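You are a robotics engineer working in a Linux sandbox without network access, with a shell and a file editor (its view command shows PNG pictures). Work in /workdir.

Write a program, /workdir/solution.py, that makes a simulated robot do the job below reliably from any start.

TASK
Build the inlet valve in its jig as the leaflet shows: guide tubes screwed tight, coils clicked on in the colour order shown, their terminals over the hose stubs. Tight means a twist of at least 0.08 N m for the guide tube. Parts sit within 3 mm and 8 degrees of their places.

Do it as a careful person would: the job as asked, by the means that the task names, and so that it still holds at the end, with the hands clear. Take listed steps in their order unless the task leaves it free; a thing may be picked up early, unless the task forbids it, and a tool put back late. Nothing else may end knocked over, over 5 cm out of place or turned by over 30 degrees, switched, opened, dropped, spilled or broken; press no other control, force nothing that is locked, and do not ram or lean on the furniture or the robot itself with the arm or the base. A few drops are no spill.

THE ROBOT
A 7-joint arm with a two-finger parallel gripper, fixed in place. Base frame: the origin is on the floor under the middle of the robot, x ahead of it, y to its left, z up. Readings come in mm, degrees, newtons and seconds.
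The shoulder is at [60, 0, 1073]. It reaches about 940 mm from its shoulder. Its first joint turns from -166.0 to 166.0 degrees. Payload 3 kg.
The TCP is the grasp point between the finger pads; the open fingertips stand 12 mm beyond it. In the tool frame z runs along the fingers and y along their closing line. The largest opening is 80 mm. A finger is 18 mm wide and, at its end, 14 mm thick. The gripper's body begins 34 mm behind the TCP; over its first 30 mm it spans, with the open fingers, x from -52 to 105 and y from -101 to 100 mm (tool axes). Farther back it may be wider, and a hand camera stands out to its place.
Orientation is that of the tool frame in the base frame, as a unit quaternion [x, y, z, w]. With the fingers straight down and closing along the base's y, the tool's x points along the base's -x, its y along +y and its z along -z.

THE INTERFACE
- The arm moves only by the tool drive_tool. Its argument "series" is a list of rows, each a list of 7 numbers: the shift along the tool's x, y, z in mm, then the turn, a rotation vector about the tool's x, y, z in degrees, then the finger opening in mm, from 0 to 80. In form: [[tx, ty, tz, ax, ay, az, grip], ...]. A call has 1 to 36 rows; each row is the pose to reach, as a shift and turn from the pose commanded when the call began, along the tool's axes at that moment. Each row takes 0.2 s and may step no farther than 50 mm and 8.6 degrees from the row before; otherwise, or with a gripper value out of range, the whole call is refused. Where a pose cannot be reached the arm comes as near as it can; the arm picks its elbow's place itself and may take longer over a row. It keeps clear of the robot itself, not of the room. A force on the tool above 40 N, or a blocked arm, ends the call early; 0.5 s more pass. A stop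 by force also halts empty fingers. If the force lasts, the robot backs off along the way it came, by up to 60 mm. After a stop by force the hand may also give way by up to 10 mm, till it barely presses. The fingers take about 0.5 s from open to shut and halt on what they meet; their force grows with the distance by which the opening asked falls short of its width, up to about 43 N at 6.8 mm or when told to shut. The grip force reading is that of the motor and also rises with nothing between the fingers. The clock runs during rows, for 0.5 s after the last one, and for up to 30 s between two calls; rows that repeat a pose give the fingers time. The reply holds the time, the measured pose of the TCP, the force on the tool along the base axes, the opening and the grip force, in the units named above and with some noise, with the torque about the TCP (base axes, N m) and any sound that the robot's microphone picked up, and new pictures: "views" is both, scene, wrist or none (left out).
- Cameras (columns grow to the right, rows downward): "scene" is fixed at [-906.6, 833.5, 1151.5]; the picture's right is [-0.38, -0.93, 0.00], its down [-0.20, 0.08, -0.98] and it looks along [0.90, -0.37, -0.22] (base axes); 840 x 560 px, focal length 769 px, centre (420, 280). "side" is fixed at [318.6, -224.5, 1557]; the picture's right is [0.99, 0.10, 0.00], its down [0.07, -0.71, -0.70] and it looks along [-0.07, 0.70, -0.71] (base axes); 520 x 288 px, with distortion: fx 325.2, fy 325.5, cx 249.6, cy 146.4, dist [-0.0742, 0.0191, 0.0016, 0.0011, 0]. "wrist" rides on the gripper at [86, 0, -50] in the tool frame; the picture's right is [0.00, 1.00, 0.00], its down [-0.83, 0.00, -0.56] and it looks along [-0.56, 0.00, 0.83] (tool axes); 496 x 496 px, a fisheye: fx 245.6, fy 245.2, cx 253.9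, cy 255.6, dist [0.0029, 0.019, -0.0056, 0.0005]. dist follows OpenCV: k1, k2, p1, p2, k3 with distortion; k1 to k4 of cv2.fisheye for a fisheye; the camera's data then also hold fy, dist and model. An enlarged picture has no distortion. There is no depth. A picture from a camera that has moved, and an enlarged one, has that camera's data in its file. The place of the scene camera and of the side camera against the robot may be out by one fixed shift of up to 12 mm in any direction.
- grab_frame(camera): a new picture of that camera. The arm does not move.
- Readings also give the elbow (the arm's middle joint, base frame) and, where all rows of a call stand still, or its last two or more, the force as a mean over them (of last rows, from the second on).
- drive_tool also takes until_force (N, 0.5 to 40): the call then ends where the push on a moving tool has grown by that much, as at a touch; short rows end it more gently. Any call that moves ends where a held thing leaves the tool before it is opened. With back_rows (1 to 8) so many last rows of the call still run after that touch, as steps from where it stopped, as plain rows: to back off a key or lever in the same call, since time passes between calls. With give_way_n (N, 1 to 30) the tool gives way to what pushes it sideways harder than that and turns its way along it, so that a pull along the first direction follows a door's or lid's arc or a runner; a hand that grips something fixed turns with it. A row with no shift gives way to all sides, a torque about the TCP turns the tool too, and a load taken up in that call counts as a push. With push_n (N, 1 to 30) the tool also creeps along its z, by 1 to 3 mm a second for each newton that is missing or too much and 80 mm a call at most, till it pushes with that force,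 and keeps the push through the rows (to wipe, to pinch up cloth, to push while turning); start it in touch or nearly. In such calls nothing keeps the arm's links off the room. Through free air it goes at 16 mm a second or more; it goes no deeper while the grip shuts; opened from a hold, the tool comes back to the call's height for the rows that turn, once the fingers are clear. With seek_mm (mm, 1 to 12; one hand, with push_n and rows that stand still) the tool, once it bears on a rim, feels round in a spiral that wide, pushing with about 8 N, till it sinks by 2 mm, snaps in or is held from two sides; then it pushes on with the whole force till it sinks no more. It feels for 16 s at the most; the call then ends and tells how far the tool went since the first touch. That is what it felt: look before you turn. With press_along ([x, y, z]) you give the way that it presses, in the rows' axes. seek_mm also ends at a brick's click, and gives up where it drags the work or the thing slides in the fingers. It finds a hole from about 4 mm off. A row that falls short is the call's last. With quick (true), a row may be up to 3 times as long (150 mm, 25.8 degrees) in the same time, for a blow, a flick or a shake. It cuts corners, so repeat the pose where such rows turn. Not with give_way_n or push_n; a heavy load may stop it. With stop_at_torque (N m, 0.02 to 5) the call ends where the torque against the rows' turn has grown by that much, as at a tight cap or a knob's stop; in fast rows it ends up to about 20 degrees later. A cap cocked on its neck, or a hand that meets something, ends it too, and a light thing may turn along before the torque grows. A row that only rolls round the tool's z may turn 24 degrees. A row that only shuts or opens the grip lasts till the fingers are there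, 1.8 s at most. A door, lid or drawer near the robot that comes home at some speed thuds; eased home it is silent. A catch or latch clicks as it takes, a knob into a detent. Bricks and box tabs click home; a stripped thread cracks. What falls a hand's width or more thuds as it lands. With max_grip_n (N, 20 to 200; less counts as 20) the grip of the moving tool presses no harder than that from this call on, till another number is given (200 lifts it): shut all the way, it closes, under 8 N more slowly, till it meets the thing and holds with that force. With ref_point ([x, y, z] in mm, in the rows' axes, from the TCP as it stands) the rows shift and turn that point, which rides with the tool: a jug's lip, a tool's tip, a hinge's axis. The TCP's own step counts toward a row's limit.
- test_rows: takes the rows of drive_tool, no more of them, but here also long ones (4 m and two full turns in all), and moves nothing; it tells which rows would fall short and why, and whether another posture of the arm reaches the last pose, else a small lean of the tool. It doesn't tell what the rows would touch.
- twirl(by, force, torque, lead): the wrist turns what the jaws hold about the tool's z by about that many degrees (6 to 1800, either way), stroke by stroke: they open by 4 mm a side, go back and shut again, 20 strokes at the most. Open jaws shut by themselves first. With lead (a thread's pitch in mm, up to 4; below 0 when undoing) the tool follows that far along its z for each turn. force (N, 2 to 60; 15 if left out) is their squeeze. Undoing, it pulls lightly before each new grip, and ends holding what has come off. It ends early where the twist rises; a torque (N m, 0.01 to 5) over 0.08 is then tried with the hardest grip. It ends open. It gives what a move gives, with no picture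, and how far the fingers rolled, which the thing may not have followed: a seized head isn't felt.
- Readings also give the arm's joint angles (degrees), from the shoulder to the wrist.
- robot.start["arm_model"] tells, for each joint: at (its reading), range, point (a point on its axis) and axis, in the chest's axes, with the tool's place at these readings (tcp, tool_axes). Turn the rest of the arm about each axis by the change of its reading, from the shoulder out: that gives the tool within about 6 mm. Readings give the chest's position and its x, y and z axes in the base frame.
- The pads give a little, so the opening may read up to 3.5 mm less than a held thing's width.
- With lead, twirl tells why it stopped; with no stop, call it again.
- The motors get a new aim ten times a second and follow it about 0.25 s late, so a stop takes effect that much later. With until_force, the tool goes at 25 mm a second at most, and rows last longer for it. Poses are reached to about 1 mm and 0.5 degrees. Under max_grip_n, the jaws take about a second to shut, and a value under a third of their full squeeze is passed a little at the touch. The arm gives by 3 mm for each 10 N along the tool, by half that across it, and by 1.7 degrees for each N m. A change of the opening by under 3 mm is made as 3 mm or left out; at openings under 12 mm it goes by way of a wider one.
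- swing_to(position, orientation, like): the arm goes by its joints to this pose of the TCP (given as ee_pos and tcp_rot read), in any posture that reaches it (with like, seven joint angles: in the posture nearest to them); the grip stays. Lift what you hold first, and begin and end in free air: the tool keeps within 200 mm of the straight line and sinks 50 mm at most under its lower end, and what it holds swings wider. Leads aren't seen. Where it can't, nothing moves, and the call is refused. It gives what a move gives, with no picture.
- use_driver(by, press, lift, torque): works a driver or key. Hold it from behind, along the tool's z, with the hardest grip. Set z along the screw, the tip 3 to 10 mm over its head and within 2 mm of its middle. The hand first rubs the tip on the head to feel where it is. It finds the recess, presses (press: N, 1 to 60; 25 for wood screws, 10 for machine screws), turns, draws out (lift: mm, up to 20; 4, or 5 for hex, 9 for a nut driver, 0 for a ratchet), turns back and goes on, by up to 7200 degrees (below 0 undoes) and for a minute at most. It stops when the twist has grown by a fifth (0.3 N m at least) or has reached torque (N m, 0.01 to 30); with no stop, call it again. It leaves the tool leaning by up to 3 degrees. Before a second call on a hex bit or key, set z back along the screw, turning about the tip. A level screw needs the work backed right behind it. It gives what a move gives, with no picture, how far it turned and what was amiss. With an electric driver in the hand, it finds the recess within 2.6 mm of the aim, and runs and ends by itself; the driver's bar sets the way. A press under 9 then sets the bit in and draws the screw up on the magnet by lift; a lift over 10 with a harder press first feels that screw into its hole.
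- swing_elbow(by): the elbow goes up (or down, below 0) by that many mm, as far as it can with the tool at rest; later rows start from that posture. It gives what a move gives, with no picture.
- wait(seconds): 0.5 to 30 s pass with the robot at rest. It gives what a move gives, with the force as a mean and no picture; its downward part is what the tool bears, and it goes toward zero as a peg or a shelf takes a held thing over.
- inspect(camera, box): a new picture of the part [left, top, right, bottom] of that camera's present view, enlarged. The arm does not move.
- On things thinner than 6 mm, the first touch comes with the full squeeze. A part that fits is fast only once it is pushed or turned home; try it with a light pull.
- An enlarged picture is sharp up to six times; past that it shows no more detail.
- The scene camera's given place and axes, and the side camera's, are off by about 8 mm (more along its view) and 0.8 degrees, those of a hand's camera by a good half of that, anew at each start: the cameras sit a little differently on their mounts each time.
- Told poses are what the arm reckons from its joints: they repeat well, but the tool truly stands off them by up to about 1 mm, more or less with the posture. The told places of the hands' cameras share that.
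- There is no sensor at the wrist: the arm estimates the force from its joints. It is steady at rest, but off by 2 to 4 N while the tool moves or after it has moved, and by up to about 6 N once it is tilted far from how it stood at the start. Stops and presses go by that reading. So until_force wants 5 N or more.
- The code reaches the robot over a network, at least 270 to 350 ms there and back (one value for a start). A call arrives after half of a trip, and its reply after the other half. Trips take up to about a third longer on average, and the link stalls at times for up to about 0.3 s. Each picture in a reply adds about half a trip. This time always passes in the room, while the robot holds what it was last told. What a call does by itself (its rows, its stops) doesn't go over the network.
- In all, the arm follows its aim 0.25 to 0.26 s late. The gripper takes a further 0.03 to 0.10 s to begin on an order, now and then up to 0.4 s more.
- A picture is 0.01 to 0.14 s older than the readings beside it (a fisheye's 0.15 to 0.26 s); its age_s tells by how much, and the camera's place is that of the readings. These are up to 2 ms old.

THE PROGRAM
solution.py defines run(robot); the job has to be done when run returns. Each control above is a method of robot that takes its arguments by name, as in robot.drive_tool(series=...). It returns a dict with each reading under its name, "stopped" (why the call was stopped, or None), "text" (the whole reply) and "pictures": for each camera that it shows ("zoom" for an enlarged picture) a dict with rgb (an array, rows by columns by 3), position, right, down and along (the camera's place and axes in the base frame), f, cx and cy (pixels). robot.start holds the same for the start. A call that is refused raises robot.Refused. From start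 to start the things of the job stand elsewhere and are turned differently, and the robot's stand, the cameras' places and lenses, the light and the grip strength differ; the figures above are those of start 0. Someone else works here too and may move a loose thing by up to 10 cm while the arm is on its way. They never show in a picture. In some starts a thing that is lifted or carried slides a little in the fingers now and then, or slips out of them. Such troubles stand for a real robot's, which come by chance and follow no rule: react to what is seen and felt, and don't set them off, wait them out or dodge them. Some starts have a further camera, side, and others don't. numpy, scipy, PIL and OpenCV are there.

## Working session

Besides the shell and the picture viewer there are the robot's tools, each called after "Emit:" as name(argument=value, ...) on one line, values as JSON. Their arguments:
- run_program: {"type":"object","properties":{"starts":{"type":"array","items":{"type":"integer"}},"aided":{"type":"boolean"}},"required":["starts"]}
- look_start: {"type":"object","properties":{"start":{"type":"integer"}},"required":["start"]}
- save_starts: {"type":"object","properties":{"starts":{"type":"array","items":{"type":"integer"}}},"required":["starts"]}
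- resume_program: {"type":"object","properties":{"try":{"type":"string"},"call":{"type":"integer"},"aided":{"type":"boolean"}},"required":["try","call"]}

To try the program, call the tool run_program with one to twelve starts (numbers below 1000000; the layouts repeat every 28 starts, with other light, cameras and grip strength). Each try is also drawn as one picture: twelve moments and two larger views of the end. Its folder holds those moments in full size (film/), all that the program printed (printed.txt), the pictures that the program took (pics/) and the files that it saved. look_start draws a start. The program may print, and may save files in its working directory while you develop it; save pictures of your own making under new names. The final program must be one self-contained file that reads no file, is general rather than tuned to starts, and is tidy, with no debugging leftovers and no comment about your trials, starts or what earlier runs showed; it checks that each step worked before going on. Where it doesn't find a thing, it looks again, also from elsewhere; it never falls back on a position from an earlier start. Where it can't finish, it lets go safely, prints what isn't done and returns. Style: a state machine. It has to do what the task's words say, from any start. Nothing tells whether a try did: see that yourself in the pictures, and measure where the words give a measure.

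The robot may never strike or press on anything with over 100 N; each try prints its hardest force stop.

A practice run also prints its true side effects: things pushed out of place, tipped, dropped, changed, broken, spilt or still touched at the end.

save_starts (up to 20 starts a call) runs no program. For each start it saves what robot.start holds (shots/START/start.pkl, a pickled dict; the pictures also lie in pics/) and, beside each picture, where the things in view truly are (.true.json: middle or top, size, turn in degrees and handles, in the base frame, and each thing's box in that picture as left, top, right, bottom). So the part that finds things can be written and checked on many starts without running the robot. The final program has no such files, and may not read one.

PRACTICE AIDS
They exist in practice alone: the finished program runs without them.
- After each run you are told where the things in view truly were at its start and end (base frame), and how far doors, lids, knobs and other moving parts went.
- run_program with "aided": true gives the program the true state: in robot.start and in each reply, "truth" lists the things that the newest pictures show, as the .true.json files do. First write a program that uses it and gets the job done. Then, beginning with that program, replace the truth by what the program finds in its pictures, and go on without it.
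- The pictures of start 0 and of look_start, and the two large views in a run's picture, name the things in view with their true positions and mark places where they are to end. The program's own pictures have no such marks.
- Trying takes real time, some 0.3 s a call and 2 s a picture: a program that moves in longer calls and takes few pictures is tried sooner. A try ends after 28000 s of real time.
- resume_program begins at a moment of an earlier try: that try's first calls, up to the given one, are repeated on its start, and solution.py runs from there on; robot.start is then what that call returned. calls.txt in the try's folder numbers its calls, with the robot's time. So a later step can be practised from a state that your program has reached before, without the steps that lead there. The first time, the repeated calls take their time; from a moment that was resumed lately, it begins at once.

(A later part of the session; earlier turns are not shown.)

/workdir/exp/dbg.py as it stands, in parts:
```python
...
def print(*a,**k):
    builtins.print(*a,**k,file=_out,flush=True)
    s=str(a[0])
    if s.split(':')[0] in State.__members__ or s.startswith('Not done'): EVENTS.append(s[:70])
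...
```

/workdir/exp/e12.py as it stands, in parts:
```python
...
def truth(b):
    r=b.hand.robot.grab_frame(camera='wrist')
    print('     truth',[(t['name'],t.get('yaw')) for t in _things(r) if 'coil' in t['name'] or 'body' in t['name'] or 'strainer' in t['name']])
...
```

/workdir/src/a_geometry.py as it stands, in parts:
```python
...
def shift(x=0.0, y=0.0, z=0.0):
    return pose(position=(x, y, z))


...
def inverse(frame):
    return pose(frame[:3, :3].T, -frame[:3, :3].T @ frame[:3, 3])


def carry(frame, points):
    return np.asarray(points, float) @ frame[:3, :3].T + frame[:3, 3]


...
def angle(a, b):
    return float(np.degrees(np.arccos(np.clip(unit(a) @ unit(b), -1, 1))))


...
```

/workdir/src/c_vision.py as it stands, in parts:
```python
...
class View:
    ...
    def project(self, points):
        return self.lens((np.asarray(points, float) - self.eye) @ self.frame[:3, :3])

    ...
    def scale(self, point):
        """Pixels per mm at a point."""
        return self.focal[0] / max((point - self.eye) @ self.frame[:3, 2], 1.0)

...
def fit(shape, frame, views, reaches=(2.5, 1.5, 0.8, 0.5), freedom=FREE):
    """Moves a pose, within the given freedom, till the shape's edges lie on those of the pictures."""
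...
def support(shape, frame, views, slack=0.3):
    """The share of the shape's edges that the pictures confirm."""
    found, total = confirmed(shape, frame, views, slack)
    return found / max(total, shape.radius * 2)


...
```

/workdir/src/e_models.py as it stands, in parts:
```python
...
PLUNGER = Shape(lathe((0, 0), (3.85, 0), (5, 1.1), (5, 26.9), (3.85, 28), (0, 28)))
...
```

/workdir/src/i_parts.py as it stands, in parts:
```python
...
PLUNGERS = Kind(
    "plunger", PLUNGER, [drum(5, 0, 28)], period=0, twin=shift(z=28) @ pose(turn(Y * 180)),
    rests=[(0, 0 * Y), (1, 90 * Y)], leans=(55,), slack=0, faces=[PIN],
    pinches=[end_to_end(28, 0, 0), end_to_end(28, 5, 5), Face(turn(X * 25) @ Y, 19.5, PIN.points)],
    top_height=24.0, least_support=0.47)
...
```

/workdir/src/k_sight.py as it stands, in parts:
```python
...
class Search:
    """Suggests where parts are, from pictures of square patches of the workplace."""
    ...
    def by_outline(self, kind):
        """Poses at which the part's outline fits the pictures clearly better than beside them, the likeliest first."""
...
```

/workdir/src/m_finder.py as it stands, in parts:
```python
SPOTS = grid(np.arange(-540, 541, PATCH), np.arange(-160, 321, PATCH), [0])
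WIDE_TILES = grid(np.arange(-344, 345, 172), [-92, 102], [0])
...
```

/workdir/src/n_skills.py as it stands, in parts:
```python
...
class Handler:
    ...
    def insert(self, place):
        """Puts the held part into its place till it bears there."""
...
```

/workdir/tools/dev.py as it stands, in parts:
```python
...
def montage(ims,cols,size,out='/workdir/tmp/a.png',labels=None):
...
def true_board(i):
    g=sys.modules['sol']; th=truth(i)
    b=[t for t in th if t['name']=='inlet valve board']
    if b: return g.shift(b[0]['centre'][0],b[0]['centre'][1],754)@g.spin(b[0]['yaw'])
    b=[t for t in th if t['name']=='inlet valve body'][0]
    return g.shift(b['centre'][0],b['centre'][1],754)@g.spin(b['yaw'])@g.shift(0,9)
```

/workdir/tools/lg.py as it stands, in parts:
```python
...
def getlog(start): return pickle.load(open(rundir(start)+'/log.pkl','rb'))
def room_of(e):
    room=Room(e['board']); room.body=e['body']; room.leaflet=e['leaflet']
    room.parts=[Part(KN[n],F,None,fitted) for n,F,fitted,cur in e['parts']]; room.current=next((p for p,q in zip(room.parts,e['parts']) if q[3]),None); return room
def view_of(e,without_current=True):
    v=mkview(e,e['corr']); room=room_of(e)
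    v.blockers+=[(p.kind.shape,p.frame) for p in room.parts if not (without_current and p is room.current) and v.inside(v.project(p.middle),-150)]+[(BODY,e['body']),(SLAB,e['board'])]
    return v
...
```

```bash
cd /workdir && cat src/a_geometry.py src/b_shapes.py src/c_vision.py
```

```text
"""Builds the inlet valve in its jig.

Lengths are in mm and angles in degrees. A pose is a 4x4 matrix. The program finds the board and the valve body,
calibrates the hand camera on the body, reads the coil order off the leaflet and then takes the parts in the leaflet's
order. Each part is located by fitting its model to picture edges, stood up if it lies, carried, put in and checked.
"""
from collections import Counter
from contextlib import suppress
from dataclasses import dataclass
from enum import Enum
from functools import cached_property

import cv2
import numpy as np
from scipy import ndimage
from scipy.spatial.transform import Rotation

# ---------------------------------------------------------------------------------------------------------------------
# Poses
# ---------------------------------------------------------------------------------------------------------------------

X, Y, Z = np.eye(3)
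DOWN = np.diag([-1.0, 1.0, -1.0])


def unit(v):
    v = np.asarray(v, float)
    return v / np.maximum(np.linalg.norm(v, axis=-1, keepdims=True), 1e-12)


def turn(rotvec):
    return Rotation.from_rotvec(np.array(rotvec, float), degrees=True).as_matrix()


def rotvec(matrix):
    return Rotation.from_matrix(matrix).as_rotvec(degrees=True)


def pose(rotation=np.eye(3), position=(0, 0, 0)):
    result = np.eye(4)
    result[:3, :3], result[:3, 3] = rotation, position
    return result


def shift(x=0.0, y=0.0, z=0.0):
    return pose(position=(x, y, z))


def spin(degrees):
    return pose(turn(Z * degrees))


def inverse(frame):
    return pose(frame[:3, :3].T, -frame[:3, :3].T @ frame[:3, 3])


def carry(frame, points):
    return np.asarray(points, float) @ frame[:3, :3].T + frame[:3, 3]


def moved(frame, by):
    return pose(frame[:3, :3], frame[:3, 3] + by)


def angle(a, b):
    return float(np.degrees(np.arccos(np.clip(unit(a) @ unit(b), -1, 1))))


def heading(v):
    return float(np.degrees(np.arctan2(v[1], v[0])))


def wrap(degrees, period=360):
    return (degrees + period / 2) % period - period / 2


def aligning(a, b):
    """The smallest rotation that takes direction a to direction b."""
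    axis = np.cross(a, b)
    if np.linalg.norm(axis) < 1e-9:
        axis = np.cross(a, X if abs(a[0]) < 0.9 else Y)
    return turn(unit(axis) * angle(a, b))


def gap(a, b):
    """Distance and angle between two poses."""
    return np.linalg.norm(a[:3, 3] - b[:3, 3]), np.linalg.norm(rotvec(a[:3, :3].T @ b[:3, :3]))


def sphere_points(count):
    k = np.arange(count) + 0.5
    z, around = 1 - 2 * k / count, np.pi * (1 + 5 ** 0.5) * k
    return np.c_[np.sqrt(1 - z * z) * np.cos(around), np.sqrt(1 - z * z) * np.sin(around), z]


def grid(*axes):
    return np.stack(np.meshgrid(*axes, indexing="ij"), -1).reshape(-1, len(axes)).astype(float)


# ---------------------------------------------------------------------------------------------------------------------
# Shapes
# ---------------------------------------------------------------------------------------------------------------------

FACETS = 40
VIEW_DIRECTIONS = sphere_points(700)
TEMPLATE_POINTS = 72


def circle(radius, z, facets=FACETS):
    around = (np.arange(facets) + 0.5) * 2 * np.pi / facets
    return np.c_[radius * np.cos(around), radius * np.sin(around), np.full(facets, z)]


def rounded_square(half, corner, z):
    ring = circle(corner, z)
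    ring[:, :2] += np.sign(ring[:, :2]) * (half - corner)
    return ring


def lathe(*profile, facets=FACETS):
    """A solid of revolution as a stack of rings; the (radius, height) profile runs up the outside."""
    return np.array([circle(max(radius, 1e-3), z, facets) for radius, z in profile])


def block(xs, ys, zs):
    corners = np.array([[xs[1], ys[1]], [xs[0], ys[1]], [xs[0], ys[0]], [xs[1], ys[0]]], float)
    middle = corners.mean(0) + 1e-3 * (corners - corners.mean(0))
    return np.array([np.c_[ring, np.full(4, z)] for ring, z in
                     ((middle, zs[0]), (corners, zs[0]), (corners, zs[1]), (middle, zs[1]))])


class Shape:
    """A union of solids that can tell which of its edges show from a viewpoint."""

    def __init__(self, *solids, step=1.2):
        quads, edges = [], []
        for rings in solids:
            beside = np.roll(rings, -1, 1)
            quad = np.stack([rings[:-1], beside[:-1], beside[1:], rings[1:]], 2)
            normal = unit(np.cross(quad[:, :, 2] - quad[:, :, 0], quad[:, :, 3] - quad[:, :, 1]))
            quads.append(np.concatenate([quad, normal[:, :, None]], 2).reshape(-1, 5, 3))
            edges.append(np.stack([rings[1:-1], beside[1:-1], normal[:-1], normal[1:]], 2).reshape(-1, 4, 3))
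            edges.append(np.stack([rings[:-1], rings[1:], normal, np.roll(normal, 1, 1)], 2).reshape(-1, 4, 3))
        quads, edges = np.concatenate(quads), np.concatenate(edges)
        self.quads, self.normals = quads[:, :4], quads[:, 4]
        self.corners = np.unique(self.quads.reshape(-1, 3).round(2), axis=0)
        self.middle = (self.corners.min(0) + self.corners.max(0)) / 2
        self.radius = np.linalg.norm(self.corners - self.middle, axis=1).max()
        length = np.linalg.norm(edges[:, 1] - edges[:, 0], axis=1)
        bend = np.einsum("ij,ij->i", edges[:, 2], edges[:, 3])
        count = np.where((length > 0.2) & (bend < 0.9999), np.ceil(length / step), 0).astype(int)
        owner = np.repeat(np.arange(len(edges)), count)
        along = (np.arange(len(owner)) - np.repeat(np.cumsum(count) - count, count) + 0.5) / count[owner]
        start, end, self.left, self.right = edges[owner].transpose(1, 0, 2)
        self.points, self.tangents = start + along[:, None] * (end - start), unit(end - start)
        self.lengths, self.sharp = length[owner] / count[owner], bend[owner] < 0.87
        self.templates = {}

    def hides(self, eye, points, margin=0.4):
        """Which points lie behind this shape as seen from the eye."""
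        height = np.einsum("ij,ij->i", eye - self.quads[:, 0], self.normals)
        front = height > 0
        corners, rays = (self.quads[front] - eye).astype(np.float32), (points - eye).astype(np.float32)
        behind = rays @ self.normals[front].T.astype(np.float32) < -(height[front] + margin / 4).astype(np.float32)
        for k in range(4):
            behind &= rays @ np.cross(corners[:, k], corners[:, (k + 1) % 4] - corners[:, k]).T <= 0
        which, face = np.nonzero(behind)
        closing = -np.einsum("ij,ij->i", unit(rays[which]), self.normals[front][face])
        ahead = np.linalg.norm(rays[which], axis=1) - height[front][face] / closing
        hidden = np.zeros(len(points), bool)
        hidden[which[ahead > margin]] = True
        return hidden

    def outline(self, eye):
        """Points, tangents and weights of the edges that show; outer edges weigh more than creases."""
        left, right = (np.einsum("ij,ij->i", eye - self.points, side) > 0 for side in (self.left, self.right))
        index = np.nonzero((left != right) | (self.sharp & left & right))[0]
        index = index[~self.hides(eye, self.points[index], 1.0)]
        weights = self.lengths[index] * np.where(left[index] != right[index], 1.0, 0.5)
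        return self.points[index], self.tangents[index], weights

    def template(self, direction):
        """An evenly thinned outline from one of the fixed view directions."""
        if direction not in self.templates:
            points, tangents, weights = self.outline(self.middle + 250 * VIEW_DIRECTIONS[direction])
            total = np.cumsum(weights)
            index = np.searchsorted(total, (np.arange(TEMPLATE_POINTS) + 0.5) * total[-1] / TEMPLATE_POINTS)
            self.templates[direction] = np.stack([points[index], tangents[index]])
        return self.templates[direction]


# ---------------------------------------------------------------------------------------------------------------------
# Pictures and model fitting
# ---------------------------------------------------------------------------------------------------------------------

EDGE_CONTRAST = 0.012
RESPONSE_BORDER = 100
CHANCE = 0.2


def sample(image, pixels):
    """Bilinear lookup; pixel coordinates have their origin at the picture's corner."""
    pixels = (pixels - 0.5).astype(np.float32)
    return cv2.remap(image, pixels[..., 0], pixels[..., 1], cv2.INTER_LINEAR, borderMode=cv2.BORDER_REPLICATE)


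def tints(rgb):
    """For each colour, from 0 to 1, how clearly each pixel has it."""
    red, green, blue = np.moveaxis(np.log(cv2.GaussianBlur(rgb.astype(np.float32), (0, 0), 1.0) + 20), -1, 0)
    excess = {"red": red - np.maximum(green, blue) - 0.2, "green": green - np.maximum(red, blue) - 0.12,
              "blue": blue - np.maximum(red, green) - 0.27, "yellow": np.minimum(red, green) - blue - 0.42}
    return {colour: np.clip(more / 0.1, 0, 1) for colour, more in excess.items()}


class View:
    """One picture with its camera."""

    def __init__(self, picture, correction=np.eye(4)):
        self.rgb = np.asarray(picture["rgb"], np.uint8)
        self.told = pose(np.array([picture["right"], picture["down"], picture["along"]]).T, picture["position"])
        self.frame = self.told @ correction
        self.focal = np.array([picture["f"], picture.get("fy", picture["f"])], float)
        self.centre = np.array([picture["cx"], picture["cy"]], float)
        self.model, self.dist = picture.get("model"), picture.get("dist")
        self.size = np.array(self.rgb.shape[1::-1])
        self.blockers = []
        self._responses = {}

    @property
    def eye(self):
        return self.frame[:3, 3]

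    @cached_property
    def tones(self):
        """The picture with its dark end stretched, so that edges count alike in light and shade."""
        return np.log(cv2.GaussianBlur(self.rgb.astype(np.float32), (0, 0), 1.0) + 10.0)

    @cached_property
    def tints(self):
        return tints(self.rgb)

    def responses(self, shrink, spread):
        """For each of eight edge directions, how near each pixel of the shrunk picture is to such an edge."""
        if (shrink, spread) not in self._responses:
            dx, dy = (cv2.Sobel(self.tones, -1, *order, scale=1 / 8) for order in ((1, 0), (0, 1)))
            xx, yy, xy = (cv2.blur((a * b).mean(2), (3, 3)) for a, b in ((dx, dx), (dy, dy), (dx, dy)))
            power, direction = np.hypot(xx - yy, 2 * xy), np.arctan2(2 * xy, xx - yy) * 4 / np.pi
            crest = power > 0.8 * cv2.blur(power, (7, 7))
            strength = crest * power / (power + (1.5 * EDGE_CONTRAST) ** 2)
            disc = cv2.getStructuringElement(cv2.MORPH_ELLIPSE, (2 * spread + 1,) * 2)
            layers = []
            for k in range(8):
                layer = strength * np.clip(1.6 - np.abs(wrap(direction - k, 8)), 0, 1).astype(np.float32)
                layer = cv2.GaussianBlur(cv2.dilate(layer, disc), (0, 0), 0.7 * spread)
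                layers.append(np.pad(layer[shrink // 2::shrink, shrink // 2::shrink], RESPONSE_BORDER,
                                     constant_values=0.15))
            self._responses[shrink, spread] = (255 * np.array(layers)).astype(np.uint8)
        return self._responses[shrink, spread]

    def project(self, points):
        return self.lens((np.asarray(points, float) - self.eye) @ self.frame[:3, :3])

    def lens(self, local):
        depth = np.maximum(local[..., 2:], 1e-3)
        if self.model == "fisheye":
            radius = np.maximum(np.linalg.norm(local[..., :2], axis=-1, keepdims=True), 1e-9)
            off_axis = np.minimum(np.arctan2(radius, local[..., 2:]), 1.5)
            flat = local[..., :2] / radius * off_axis * np.polyval([*self.dist[::-1], 1], off_axis ** 2)
        else:
            flat = local[..., :2] / depth
            if self.model:
                square = np.minimum((flat ** 2).sum(-1, keepdims=True), 2.0)
                flat = flat * (1 + self.dist[0] * square + self.dist[1] * square ** 2)
        return flat * self.focal + self.centre

    def rays(self, pixels):
        flat = (np.asarray(pixels, float) - self.centre) / self.focal
        return np.concatenate([flat, np.ones(flat.shape[:-1] + (1,))], -1) @ self.frame[:3, :3].T

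    def inside(self, pixels, margin=0):
        return ((pixels > margin) & (pixels < self.size - margin)).all(-1)

    def scale(self, point):
        """Pixels per mm at a point."""
        return self.focal[0] / max((point - self.eye) @ self.frame[:3, 2], 1.0)

    def blocked(self, points):
        hidden = np.zeros(len(points), bool)
        for shape, frame in self.blockers:
            back = inverse(frame)
            hidden |= shape.hides(carry(back, self.eye), carry(back, points))
        return hidden


def visible_edges(shape, frame, view):
    points, tangents, weights = shape.outline(carry(inverse(frame), view.eye))
    world = carry(frame, points)
    keep = view.inside(view.project(world), 4)
    keep[keep] = ~view.blocked(world[keep])
    return points[keep], tangents[keep], weights[keep]


@dataclass
class Matches:
    """Model edge points of one view, paired with the picture edges nearest to them."""
    world: np.ndarray
    pull: np.ndarray
    miss: np.ndarray
    trust: np.ndarray
    weights: np.ndarray


def match_edges(edges, frame, view, reach):
    """Searches up to reach mm across each model edge; miss is in mm, pull is its gradient by the point's place."""
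    points, tangents, weights = edges
    world = carry(frame, points)
    scale = view.scale(frame[:3, 3])
    pixels = view.project(world)
    along = unit(view.project(world + 0.1 * tangents @ frame[:3, :3].T) - pixels)
    across = along[:, ::-1] * [-1, 1]
    count = int(np.ceil(reach * scale)) + 2
    steps = np.arange(-count, count + 1)
    line = pixels[:, None] + steps[None, :, None] * across[:, None]
    before, on, after = (sample(view.tones, line + k * 2.0 * along[:, None]) for k in (-1, 0, 1))
    slope = np.linalg.norm(np.gradient(before + on + after, axis=1), axis=2) / 3 / 3 ** 0.5
    sideways = np.linalg.norm(after - before, axis=2) / 4 / 3 ** 0.5
    peak = (slope[:, 1:-1] >= slope[:, :-2]) & (slope[:, 1:-1] > slope[:, 2:])
    clean = np.maximum(slope - 1.5 * sideways, 0)[:, 1:-1] * peak
    strength = clean ** 2 / (clean ** 2 + EDGE_CONTRAST ** 2)
    best = (strength * clean ** 0.25 * np.exp(-1.5 * (steps[1:-1] / count) ** 2)).argmax(1)
    row = np.arange(len(best))
    low, top, high = (slope[row, best + k] for k in range(3))
    offset = steps[best + 1] + np.clip((low - high) / (2 * np.minimum(low - 2 * top + high, -1e-9)), -1, 1)
    local = (world - view.eye) @ view.frame[:3, :3]
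    pull = np.c_[across, -(across * local[:, :2]).sum(1) / local[:, 2]] * view.focal[0] / local[:, 2:] / scale
    return Matches(world, pull @ view.frame[:3, :3].T, offset / scale, strength[row, best], weights)


def robust_weights(matches, reach):
    return matches.weights * matches.trust / (1 + (matches.miss / (0.3 * reach)) ** 2) ** 2


def pose_jacobian(matches, pivot):
    return np.c_[matches.pull, np.radians(np.cross(matches.world - pivot, matches.pull))]


def nudged(frame, step, pivot):
    rotation = turn(step[3:])
    return pose(rotation @ frame[:3, :3], rotation @ (frame[:3, 3] - pivot) + pivot + step[:3])


FREE = np.eye(6)
LEVEL = FREE[:, [0, 1, 2, 5]]
SLIDING = FREE[:, [0, 1, 5]]


def fit(shape, frame, views, reaches=(2.5, 1.5, 0.8, 0.5), freedom=FREE):
    """Moves a pose, within the given freedom, till the shape's edges lie on those of the pictures."""
    for reach in reaches:
        edges = [(visible_edges(shape, frame, view), view) for view in views]
        for _ in range(3):
            pivot = carry(frame, shape.middle)
            normal, push = 0.05 * np.diag([1, 1, 1, 0.1, 0.1, 0.1]), np.zeros(6)
            for shown, view in edges:
                if len(shown[0]):
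                    span = max(reach, 2.5 / view.scale(pivot))
                    matches = match_edges(shown, frame, view, span)
                    jacobian, weights = pose_jacobian(matches, pivot), robust_weights(matches, span)
                    normal += jacobian.T @ (jacobian * weights[:, None])
                    push += jacobian.T @ (weights * matches.miss)
            step = freedom @ np.linalg.solve(freedom.T @ normal @ freedom, freedom.T @ push)
            frame = nudged(frame, step, pivot)
    return frame


def confirmed(shape, frame, views, slack=0.3):
    """The length of the shape's edges that the pictures confirm, and the length that should show."""
    found = total = 0.0
    for view in views:
        edges = visible_edges(shape, frame, view)
        if len(edges[0]):
            near = max(slack, 1.0 / view.scale(frame[:3, 3]))
            matches = match_edges(edges, frame, view, near)
            found += (matches.weights * matches.trust * np.exp(-0.5 * (matches.miss / near) ** 2)).sum()
            total += matches.weights.sum()
    return found, total


def support(shape, frame, views, slack=0.3):
    """The share of the shape's edges that the pictures confirm."""
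    found, total = confirmed(shape, frame, views, slack)
    return found / max(total, shape.radius * 2)


def evidence(shape, frame, views, slack=0.3):
    """The confirmed edge length beyond chance: of two poses, the one that explains more has more."""
    found, total = confirmed(shape, frame, views, slack)
    return found - CHANCE * total


def scan(shape, rotations, middles, offsets, views, tolerance):
    """Scores each rotation, with the shape's middle at its given place plus each offset, against the pictures."""
    scores = np.zeros((len(rotations), len(offsets)), np.float32)
    centre = middles.mean(0)
    for view in views:
        spread = max(1, round(tolerance * view.scale(centre)))
        shrink = max(1, round(spread / 2))
        maps = view.responses(shrink, spread)
        height, width = maps.shape[1:]
        directions = (unit(view.eye - centre) @ rotations @ VIEW_DIRECTIONS.T).argmax(1)
        points, tangents = np.stack([shape.template(k) for k in directions], 1)
        world = (points - shape.middle) @ rotations.transpose(0, 2, 1) + middles[:, None]
        pixels = view.project(world)
        along = view.project(world + 0.1 * tangents @ rotations.transpose(0, 2, 1)) - pixels
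        layer = np.round(np.arctan2(-along[..., 0], along[..., 1]) * 8 / np.pi).astype(int) % 8
        slides = np.round((view.project(centre + offsets) - view.project(centre)) / shrink).astype(int)
        slides = np.clip(slides, -RESPONSE_BORDER // 2, RESPONSE_BORDER // 2)
        cells = np.clip((pixels / shrink).astype(int) + RESPONSE_BORDER, RESPONSE_BORDER // 2,
                        np.array([width, height]) - 1 - RESPONSE_BORDER // 2)
        starts = ((layer * height + cells[..., 1]) * width + cells[..., 0]).astype(np.int32)
        steps, back = np.unique((slides[:, 1] * width + slides[:, 0]).astype(np.int32), return_inverse=True)
        chunk = max(1, 30000 // len(steps))
        for k in range(0, len(rotations), chunk):
            sums = maps.ravel().take(starts[k:k + chunk, :, None] + steps).sum(1, dtype=np.uint16)
            scores[k:k + chunk] += sums[:, back]
    return scores / (255 * TEMPLATE_POINTS * len(views))


def best_poses(shape, rotations, middles, offsets, scores, count):
    """The highest scoring poses of a scan that differ clearly from each other."""
    poses = []
    scores = scores.copy()
    for _ in range(count):
        r, o = np.unravel_index(scores.argmax(), scores.shape)
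        if scores[r, o] > 0:
            poses.append(pose(rotations[r], middles[r] + offsets[o] - rotations[r] @ shape.middle))
        alike = np.einsum("nij,ij->n", rotations, rotations[r]) > 2.8
        scores[np.ix_(alike, np.linalg.norm(offsets - offsets[o], axis=1) < 4.5)] = 0
    return poses


def calibrate(shape, frame, views, correction, reaches):
    """Finds the hand camera's mounting error and the pose of a level shape seen from several sides."""
    for reach in reaches:
        edges = [visible_edges(shape, frame, view) for view in views]
        for _ in range(3):
            pivot = carry(frame, shape.middle)
            normal, push = 0.02 * np.eye(10), np.zeros(10)
            for shown, view in zip(edges, views):
                matches = match_edges(shown, frame, view, reach)
                own = np.kron(np.eye(2), view.frame[:3, :3])
                jacobian = np.c_[pose_jacobian(matches, pivot) @ LEVEL, -pose_jacobian(matches, view.eye) @ own]
                weights = robust_weights(matches, reach)
                normal += jacobian.T @ (jacobian * weights[:, None])
                push += jacobian.T @ (weights * matches.miss)
            step = np.linalg.solve(normal, push)
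            frame = nudged(frame, LEVEL @ step[:4], pivot)
            correction = correction @ pose(turn(step[7:]), step[4:7])
            for view in views:
                view.frame = view.told @ correction
    return frame, correction
```

```bash
cd /workdir && export OMP_NUM_THREADS=1 OPENBLAS_NUM_THREADS=1 && python3 tools/lg.py 60 60 61 62 65 66 67 68 71 72 73 plain && python3 - <<'E'
import sys; sys.path.insert(0,'/workdir/tools')
from lg import *
B=true_board(4)
for t in truth(4):
    print(t['name'],carry(inverse(B),t['centre']).round(1),t.get('size'),t.get('yaw'))
E
```

```text
diaphragm [  21.9 -154.9   -4. ] [24.0, 24.0, 19.0] -41.0
plunger [ -24.  -144.2   -9. ] [10.0, 10.0, 28.0] -38.0
diaphragm [-240.4 -111.7   10. ] [24.0, 24.0, 19.0] 65.0
plunger [-332.3  -39.6   14. ] [10.0, 10.0, 28.0] -15.0
diaphragm [-196.6  -83.4   10. ] [24.0, 24.0, 19.0] -67.0
plunger [-67.9 110.3  14. ] [10.0, 10.0, 28.0] -55.0
inlet strainer [-12.   74.2  13. ] [20.0, 20.0, 27.0] 46.0
guide tube [48.1 69.3 13. ] [31.0, 31.0, 54.0] 52.0
red coil [ 59.4 -73.5  15. ] [33.0, 45.0, 31.0] -140.0
guide tube [147.8  12.   13. ] [31.0, 31.0, 54.0] -68.0
blue coil [ 288.5 -103.2   15. ] [33.0, 45.0, 31.0] 45.0
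guide tube [277.2 110.3  13. ] [31.0, 31.0, 54.0] 123.0
green coil [ -75.  -121.6   15. ] [33.0, 45.0, 31.0] 20.0
inlet valve body [ 0.  -8.5 24. ] [210.0, 68.0, 48.0] -45.0
inlet valve board [ 0.  0. -3.] [700.0, 260.0, 22.0] -45.0
```

View /workdir/tmp/a.png

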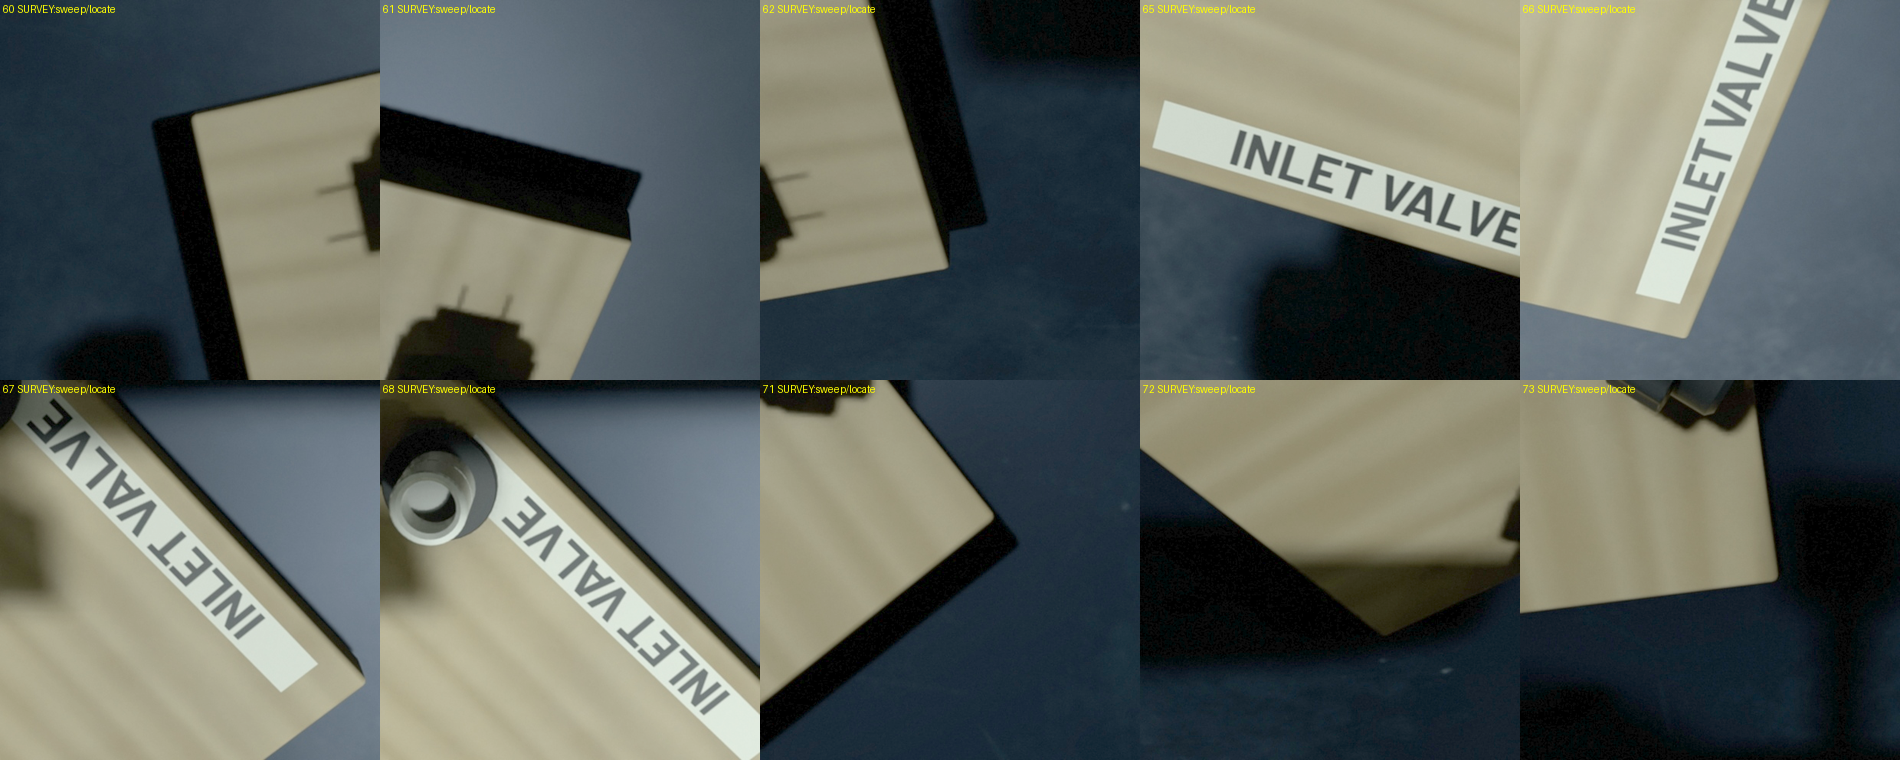

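```bash
cd /workdir && export OMP_NUM_THREADS=1 OPENBLAS_NUM_THREADS=1 && cat > tmp/s1.py <<'E'
import sys; sys.path.insert(0,'/workdir/tools')
from lg import *
L=getlog(60)
idx=[i for i,e in enumerate(L) if e['tag'].startswith('SURVEY') and e['tag'].endswith('sweep')][:20]
print(idx)
views=[view_of(L[i]) for i in idx]
room=room_of(L[57]); 
room.parts=[p for p in room.parts if p.kind is not PLUNGERS]
covered = np.linalg.norm(SPOTS[:, None] - WIDE_TILES, axis=2).min(1) < 150
s=Search(views,room,carry(room.board,SPOTS[covered]))
Bi=inverse(room.board)
fr=s.by_outline(PLUNGERS)
for f in fr: print(carry(Bi,carry(f,PLUNGER.middle)).round(0),round(angle(f[:3,2],Z)))
P=carry(room.board,[-67.9,110.3,14]); ims=[]
spot,vs=min(s.patches,key=lambda p:np.linalg.norm(p[0]-P))
F=shift(*(P-14*Z))
for v in vs:
    u=v.project(P).astype(int); ims.append(np.ascontiguousarray(v.rgb[max(u[1]-50,0):u[1]+50,max(u[0]-50,0):u[0]+50])); print(v.scale(P),support(PLUNGER,fit(PLUNGER,F,vs),[v]))
montage(ims,4,380)
E
python3 tmp/s1.py
```

```text
[15, 16, 17, 18, 19, 20, 21, 22, 23, 24, 25, 26, 27, 28, 29, 30, 31, 32, 33, 34]
[-332.  -39.   15.] 1
[ 353. -116.   -8.] 90
[ -23. -144.   -8.] 101
[-299. -119.    6.] 94
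[-271. -119.    6.] 94
[353. 115. -11.] 89
[-269. -119.    5.] 95
[307. -96.  15.] 4
[ 336. -125.    6.] 79
[ 315. -106.    5.] 88
[-63. 111.  -4.] 56
[ 95. -74.   6.] 100
[  33. -157.   -2.] 59
[ -12. -144.    5.] 90
[307. 123.   3.] 78
[75. 57.  6.] 95
[-325. -116.   -4.] 60
[-63. 111.  -4.] 55
[ 304. -109.   -3.] 55
[-322.  -29.   -2.] 67
[-329.  -42.   -5.] 46
[ 87. -88.  -3.] 55
[-251. -121.   -3.] 53
[-331. -114.   -9.] 90
2.094015251816995 0.7485350993131277
1.6109586319918052 0.4822766098225831
1.6259889837378148 0.3769906263854643
1.3750237179607798 0.6115823348715802
```

View /workdir/tmp/a.png

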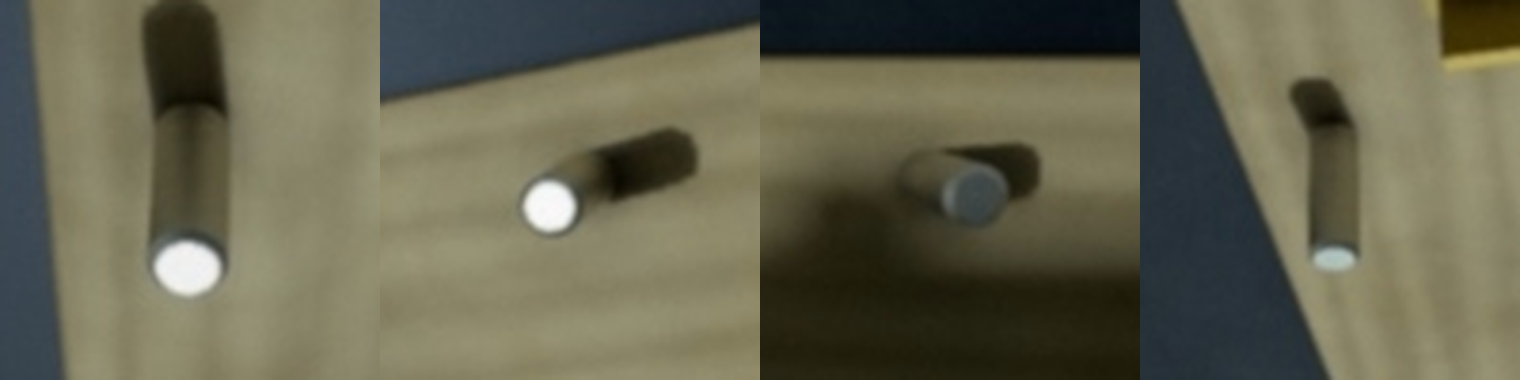

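```bash
cd /workdir && cat tmp/sub.py && cat src/e_models.py src/f_scene.py
```

```text
def sub(path, old, new):
    path='/workdir/src/'+path if not path.startswith('/') else path
    s=open(path).read(); assert s.count(old)==1,(path,old,s.count(old)); open(path,'w').write(s.replace(old,new))
def between(path, a, b, new):
    path='/workdir/src/'+path
    s=open(path).read(); i=s.index(a); j=s.index(b,i) if b else len(s); open(path,'w').write(s[:i]+new+s[j:])
# ---------------------------------------------------------------------------------------------------------------------
# The things of the job. The board's frame has its origin in the middle of its top, x away from the inlet and y away
# from the hose stubs; the valve body shares it. A part's frame has its origin under its middle and z up when fitted.
# ---------------------------------------------------------------------------------------------------------------------

BOARD_HALF = np.array([350.0, 130.0])
BOARD_THICKNESS = 14.0
BOARD = Shape(block((-350, 350), (-130, 130), (-0.1, 0)), step=6)
SLAB = Shape(block((-350, 350), (-130, 130), (-BOARD_THICKNESS, -1)), step=400)

INLET_X, SEAT_XS = -75.0, (-25.0, 25.0, 75.0)
SEAT_RIM, SEAT_FLOOR, INLET_RIM = 34.0, 23.7, 47.4


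def valve_body():
    seat = lathe((0, 2), (16, 2), (16, SEAT_RIM), (12.45, SEAT_RIM), (12.45, SEAT_FLOOR), (1.7, SEAT_FLOOR),
                 (1.7, SEAT_FLOOR - 0.3), (0, SEAT_FLOOR - 0.3))
    inlet = lathe((0, 2), (14.9, 2), (14.9, 27.4), (13.2, 27.4), (13.2, INLET_RIM), (10.2, INLET_RIM), (10.2, 33),
                  (0, 33))
    stub = carry(pose(turn(X * 90), (0, 0, 12.2)),
                 lathe((0, 14), (5.5, 14), (5.5, 35.4), (6.5, 35.4), (5.5, 42.4), (0, 42.4), facets=20))
    pipe = carry(pose(turn(Y * 90), (0, 0, 12.5)), lathe((0, -75), (10.1, -75), (10.1, 75), (0, 75), facets=20))
    return Shape(block((-105, 105), (-24.8, 24.8), (0, 2.2)), pipe, carry(shift(INLET_X), inlet),
                 *(carry(shift(x), solid) for x in SEAT_XS for solid in (seat, stub)))


def coil_shape():
    core = np.array([circle(7.7, 31), circle(7.7, 0), rounded_square(15.25, 6.3, 0), rounded_square(15.25, 6.3, 31),
                     circle(7.7, 31), circle(7.7, 30.99)])
    yoke = [block(xs, (-8.9, 8.9), (1.2, 30.2)) for xs in ((-16.5, -15.25), (15.25, 16.5))]
    terminals = [block((x - 0.4, x + 0.4), (-29.6, -20.5), (19.6, 26.3)) for x in (-5, 5)]
    return Shape(core, block((-9.9, 9.9), (-20.5, -15.25), (16.5, 29.2)), *yoke, *terminals)


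BODY = valve_body()
STRAINER = Shape(lathe((0, 0), (8.8, 0), (9.9, 1.2), (9.9, 14), (0, 14)), block((-7.2, 7.2), (-2, 2), (14, 26.4)))
DIAPHRAGM = Shape(lathe((0, 0), (11.1, 0), (11.9, 0.8), (11.9, 3.6), (7.45, 3.6), (7.45, 18.7), (7.15, 19), (6.25, 19),
                        (5.3, 18.1), (5.3, 11.2), (0, 11.2)))
PLUNGER = Shape(lathe((0, 0), (3.85, 0), (5, 1.1), (5, 26.9), (3.85, 28), (0, 28)))
TUBE = Shape(lathe((0, 15), (8.2, 15), (8.2, 0.2), (11.9, 0.2), (11.9, 7.7), (15.3, 7.7), (15.3, 16.9), (14.4, 19.5),
                   (7.3, 19.5), (7.3, 52.7), (5.7, 54.4), (0, 54.4)))
COIL = coil_shape()

LEAFLET_LEAN, PANEL = 59.0, np.array([152.0, 68.0, 0.0])
LEAFLET = Shape(block((-215, 215), (0, 307), (-0.1, 0)), step=6)


# ---------------------------------------------------------------------------------------------------------------------
# Finding the board
# ---------------------------------------------------------------------------------------------------------------------


def woodness(rgb):
    """From -1 for the table's colour to 1 for the board's, whatever the light."""
    red, green, blue = np.moveaxis(np.asarray(rgb, np.float32), -1, 0)
    return np.clip(((red - blue) / (red + green + blue + 20) - 0.03) / 0.04, -1, 1)


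def search_board(views, shoulder):
    """The pose at which a wood-coloured rectangle with a dark border best explains the pictures, and its score."""
    cell, cells = 10.0, 200
    spots = (grid(np.arange(cells), np.arange(cells)).reshape(cells, cells, 2) - cells / 2) * cell
    kernels = []
    for yaw in range(0, 180, 5):
        beyond = (np.abs(spots @ turn(Z * yaw)[:2, :2]) - BOARD_HALF).max(-1)
        inner, border = beyond < 0, (beyond > 0) & (beyond < 45)
        kernels.append(np.fft.rfft2(np.fft.ifftshift(inner / inner.sum() - border / border.sum())))
    best = (-np.inf, None)
    woods = [cv2.GaussianBlur(woodness(view.rgb), (0, 0), 1.5) * (view.rgb.max(2) > 3) for view in views]
    for z in shoulder[2] - np.arange(160, 500, 20):
        points = np.dstack([spots + shoulder[:2], np.full((cells, cells), z)])
        seen = 0
        for view, wood in zip(views, woods):
            pixels = view.project(points)
            seen = seen + sample(wood, pixels) * view.inside(pixels)
        spectrum = np.fft.rfft2(seen / len(views))
        for k, kernel in enumerate(kernels):
            score = np.fft.irfft2(spectrum * kernel)
            at = np.unravel_index(score.argmax(), score.shape)
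            if score[at] > best[0]:
                best = (score[at], pose(turn(Z * 5 * k), points[at]))
    score, board = best
    if board[:3, 1] @ (board[:3, 3] - shoulder) < 0:
        board = board @ spin(180)
    return board, score


def settle_board(board, view):
    """The board's pose, kept level, from a picture that shows most of it."""
    yaws = np.array([turn(Z * yaw) @ board[:3, :3] for yaw in np.arange(-6, 6.1, 1.5)])
    best = (-1.0, board)
    for rise in range(-48, 49, 8):
        middles = np.tile(board[:3, 3] + Z * rise, (len(yaws), 1))
        offsets = grid(np.arange(-60, 61, 4), np.arange(-60, 61, 4), [0])
        scores = scan(BOARD, yaws, middles, offsets, [view], 4.0)
        if scores.max() > best[0]:
            best = (scores.max(), best_poses(BOARD, yaws, middles, offsets, scores, 1)[0])
    return fit(BOARD, best[1], [view], (8, 5, 3), LEVEL)


def locate_body(guess, views, doubt):
    """The valve body's level pose within doubt mm of a guess, and its support."""
    yaws = np.array([turn(Z * yaw) @ guess[:3, :3] for yaw in (-1.5, 0, 1.5)])
    sight = unit(carry(guess, BODY.middle) - views[0].eye)
    middles = np.array([carry(guess, BODY.middle) + sight * depth for depth in np.linspace(-doubt, doubt, 5)])
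    yaws, middles = np.repeat(yaws, len(middles), 0), np.tile(middles, (len(yaws), 1))
    steps = np.arange(-doubt, doubt + 0.1, 1.2)
    offsets = grid(steps, steps, [0]) @ views[0].frame[:3, :3].T
    scores = scan(BODY, yaws, middles, offsets, views, 0.8)
    fits = [fit(BODY, frame, views, (2, 1.2, 0.8), LEVEL) for frame in
            best_poses(BODY, yaws, middles, offsets, scores, 2)]
    return max(((frame, support(BODY, frame, views)) for frame in fits), key=lambda found: found[1])


def leaflet_pose(board, x, y, yaw):
    """The leaflet's frame: its origin in the middle of its lower edge, x along that edge, y up the page."""
    return board @ shift(x, y, 2 - BOARD_THICKNESS) @ spin(yaw) @ pose(turn(X * LEAFLET_LEAN))


def search_leaflet(board, views):
    """The place behind the board at which a pale page with darker surroundings best explains the pictures."""
    page = grid(np.linspace(-203, 203, 12), np.linspace(12, 295, 8), [0])
    outward = 1.0 * (page == page.max(0)) - (page == page.min(0))
    page, around = page[outward.any(1)], (page + 24 * outward)[outward.any(1)]
    places = grid(np.arange(-220, 221, 8), np.arange(130, 310, 6))
    best = (-np.inf, None)
    pales = [np.log(cv2.GaussianBlur(view.rgb.min(2).astype(np.float32), (0, 0), 1.5) + 25) for view in views]
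    for yaw in range(-24, 25, 3):
        slides = np.c_[places, np.zeros(len(places))] @ board[:3, :3].T
        inner, outer = (carry(leaflet_pose(board, 0, 0, yaw), points) + slides[:, None] for points in (page, around))
        score = 0
        for view, pale in zip(views, pales):
            a, b = view.project(inner), view.project(outer)
            step = np.clip(sample(pale, a) - sample(pale, b), -0.5, 0.5)
            score = score + (step * view.inside(a) * view.inside(b)).mean(1)
        if score.max() > best[0]:
            best = (score.max(), leaflet_pose(board, *places[score.argmax()], yaw))
    return best[1]


def read_colours(leaflet, view):
    """The coils' colours from the inlet on, as the leaflet's view from above shows them, or None."""
    xs, ys = (np.arange(middle - half, middle + half, 0.5) for middle, half in zip(PANEL, (52, 24)))
    places = grid(xs, ys, [0]).reshape(len(xs), len(ys), 3)
    page = sample(view.rgb, view.project(carry(leaflet, places))).astype(np.float32)
    paper = page[page.sum(2) >= np.median(page.sum(2))].mean(0)
    centres = {}
    for colour, tint in tints(page * 200 / paper).items():
        labels = ndimage.label(tint > 0.5)[0]
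        sizes = np.bincount(labels.ravel(), minlength=2)[1:]
        if sizes.max() < 100:
            return None
        centres[colour] = places[labels == sizes.argmax() + 1].mean(0)
    order = sorted(centres, key=lambda colour: np.linalg.norm(centres[colour] - centres["yellow"]))
    steps = np.diff([centres[colour] for colour in order], axis=0)
    return order[1:] if np.linalg.norm(steps - steps.mean(0), axis=1).max() < 6 else None
```

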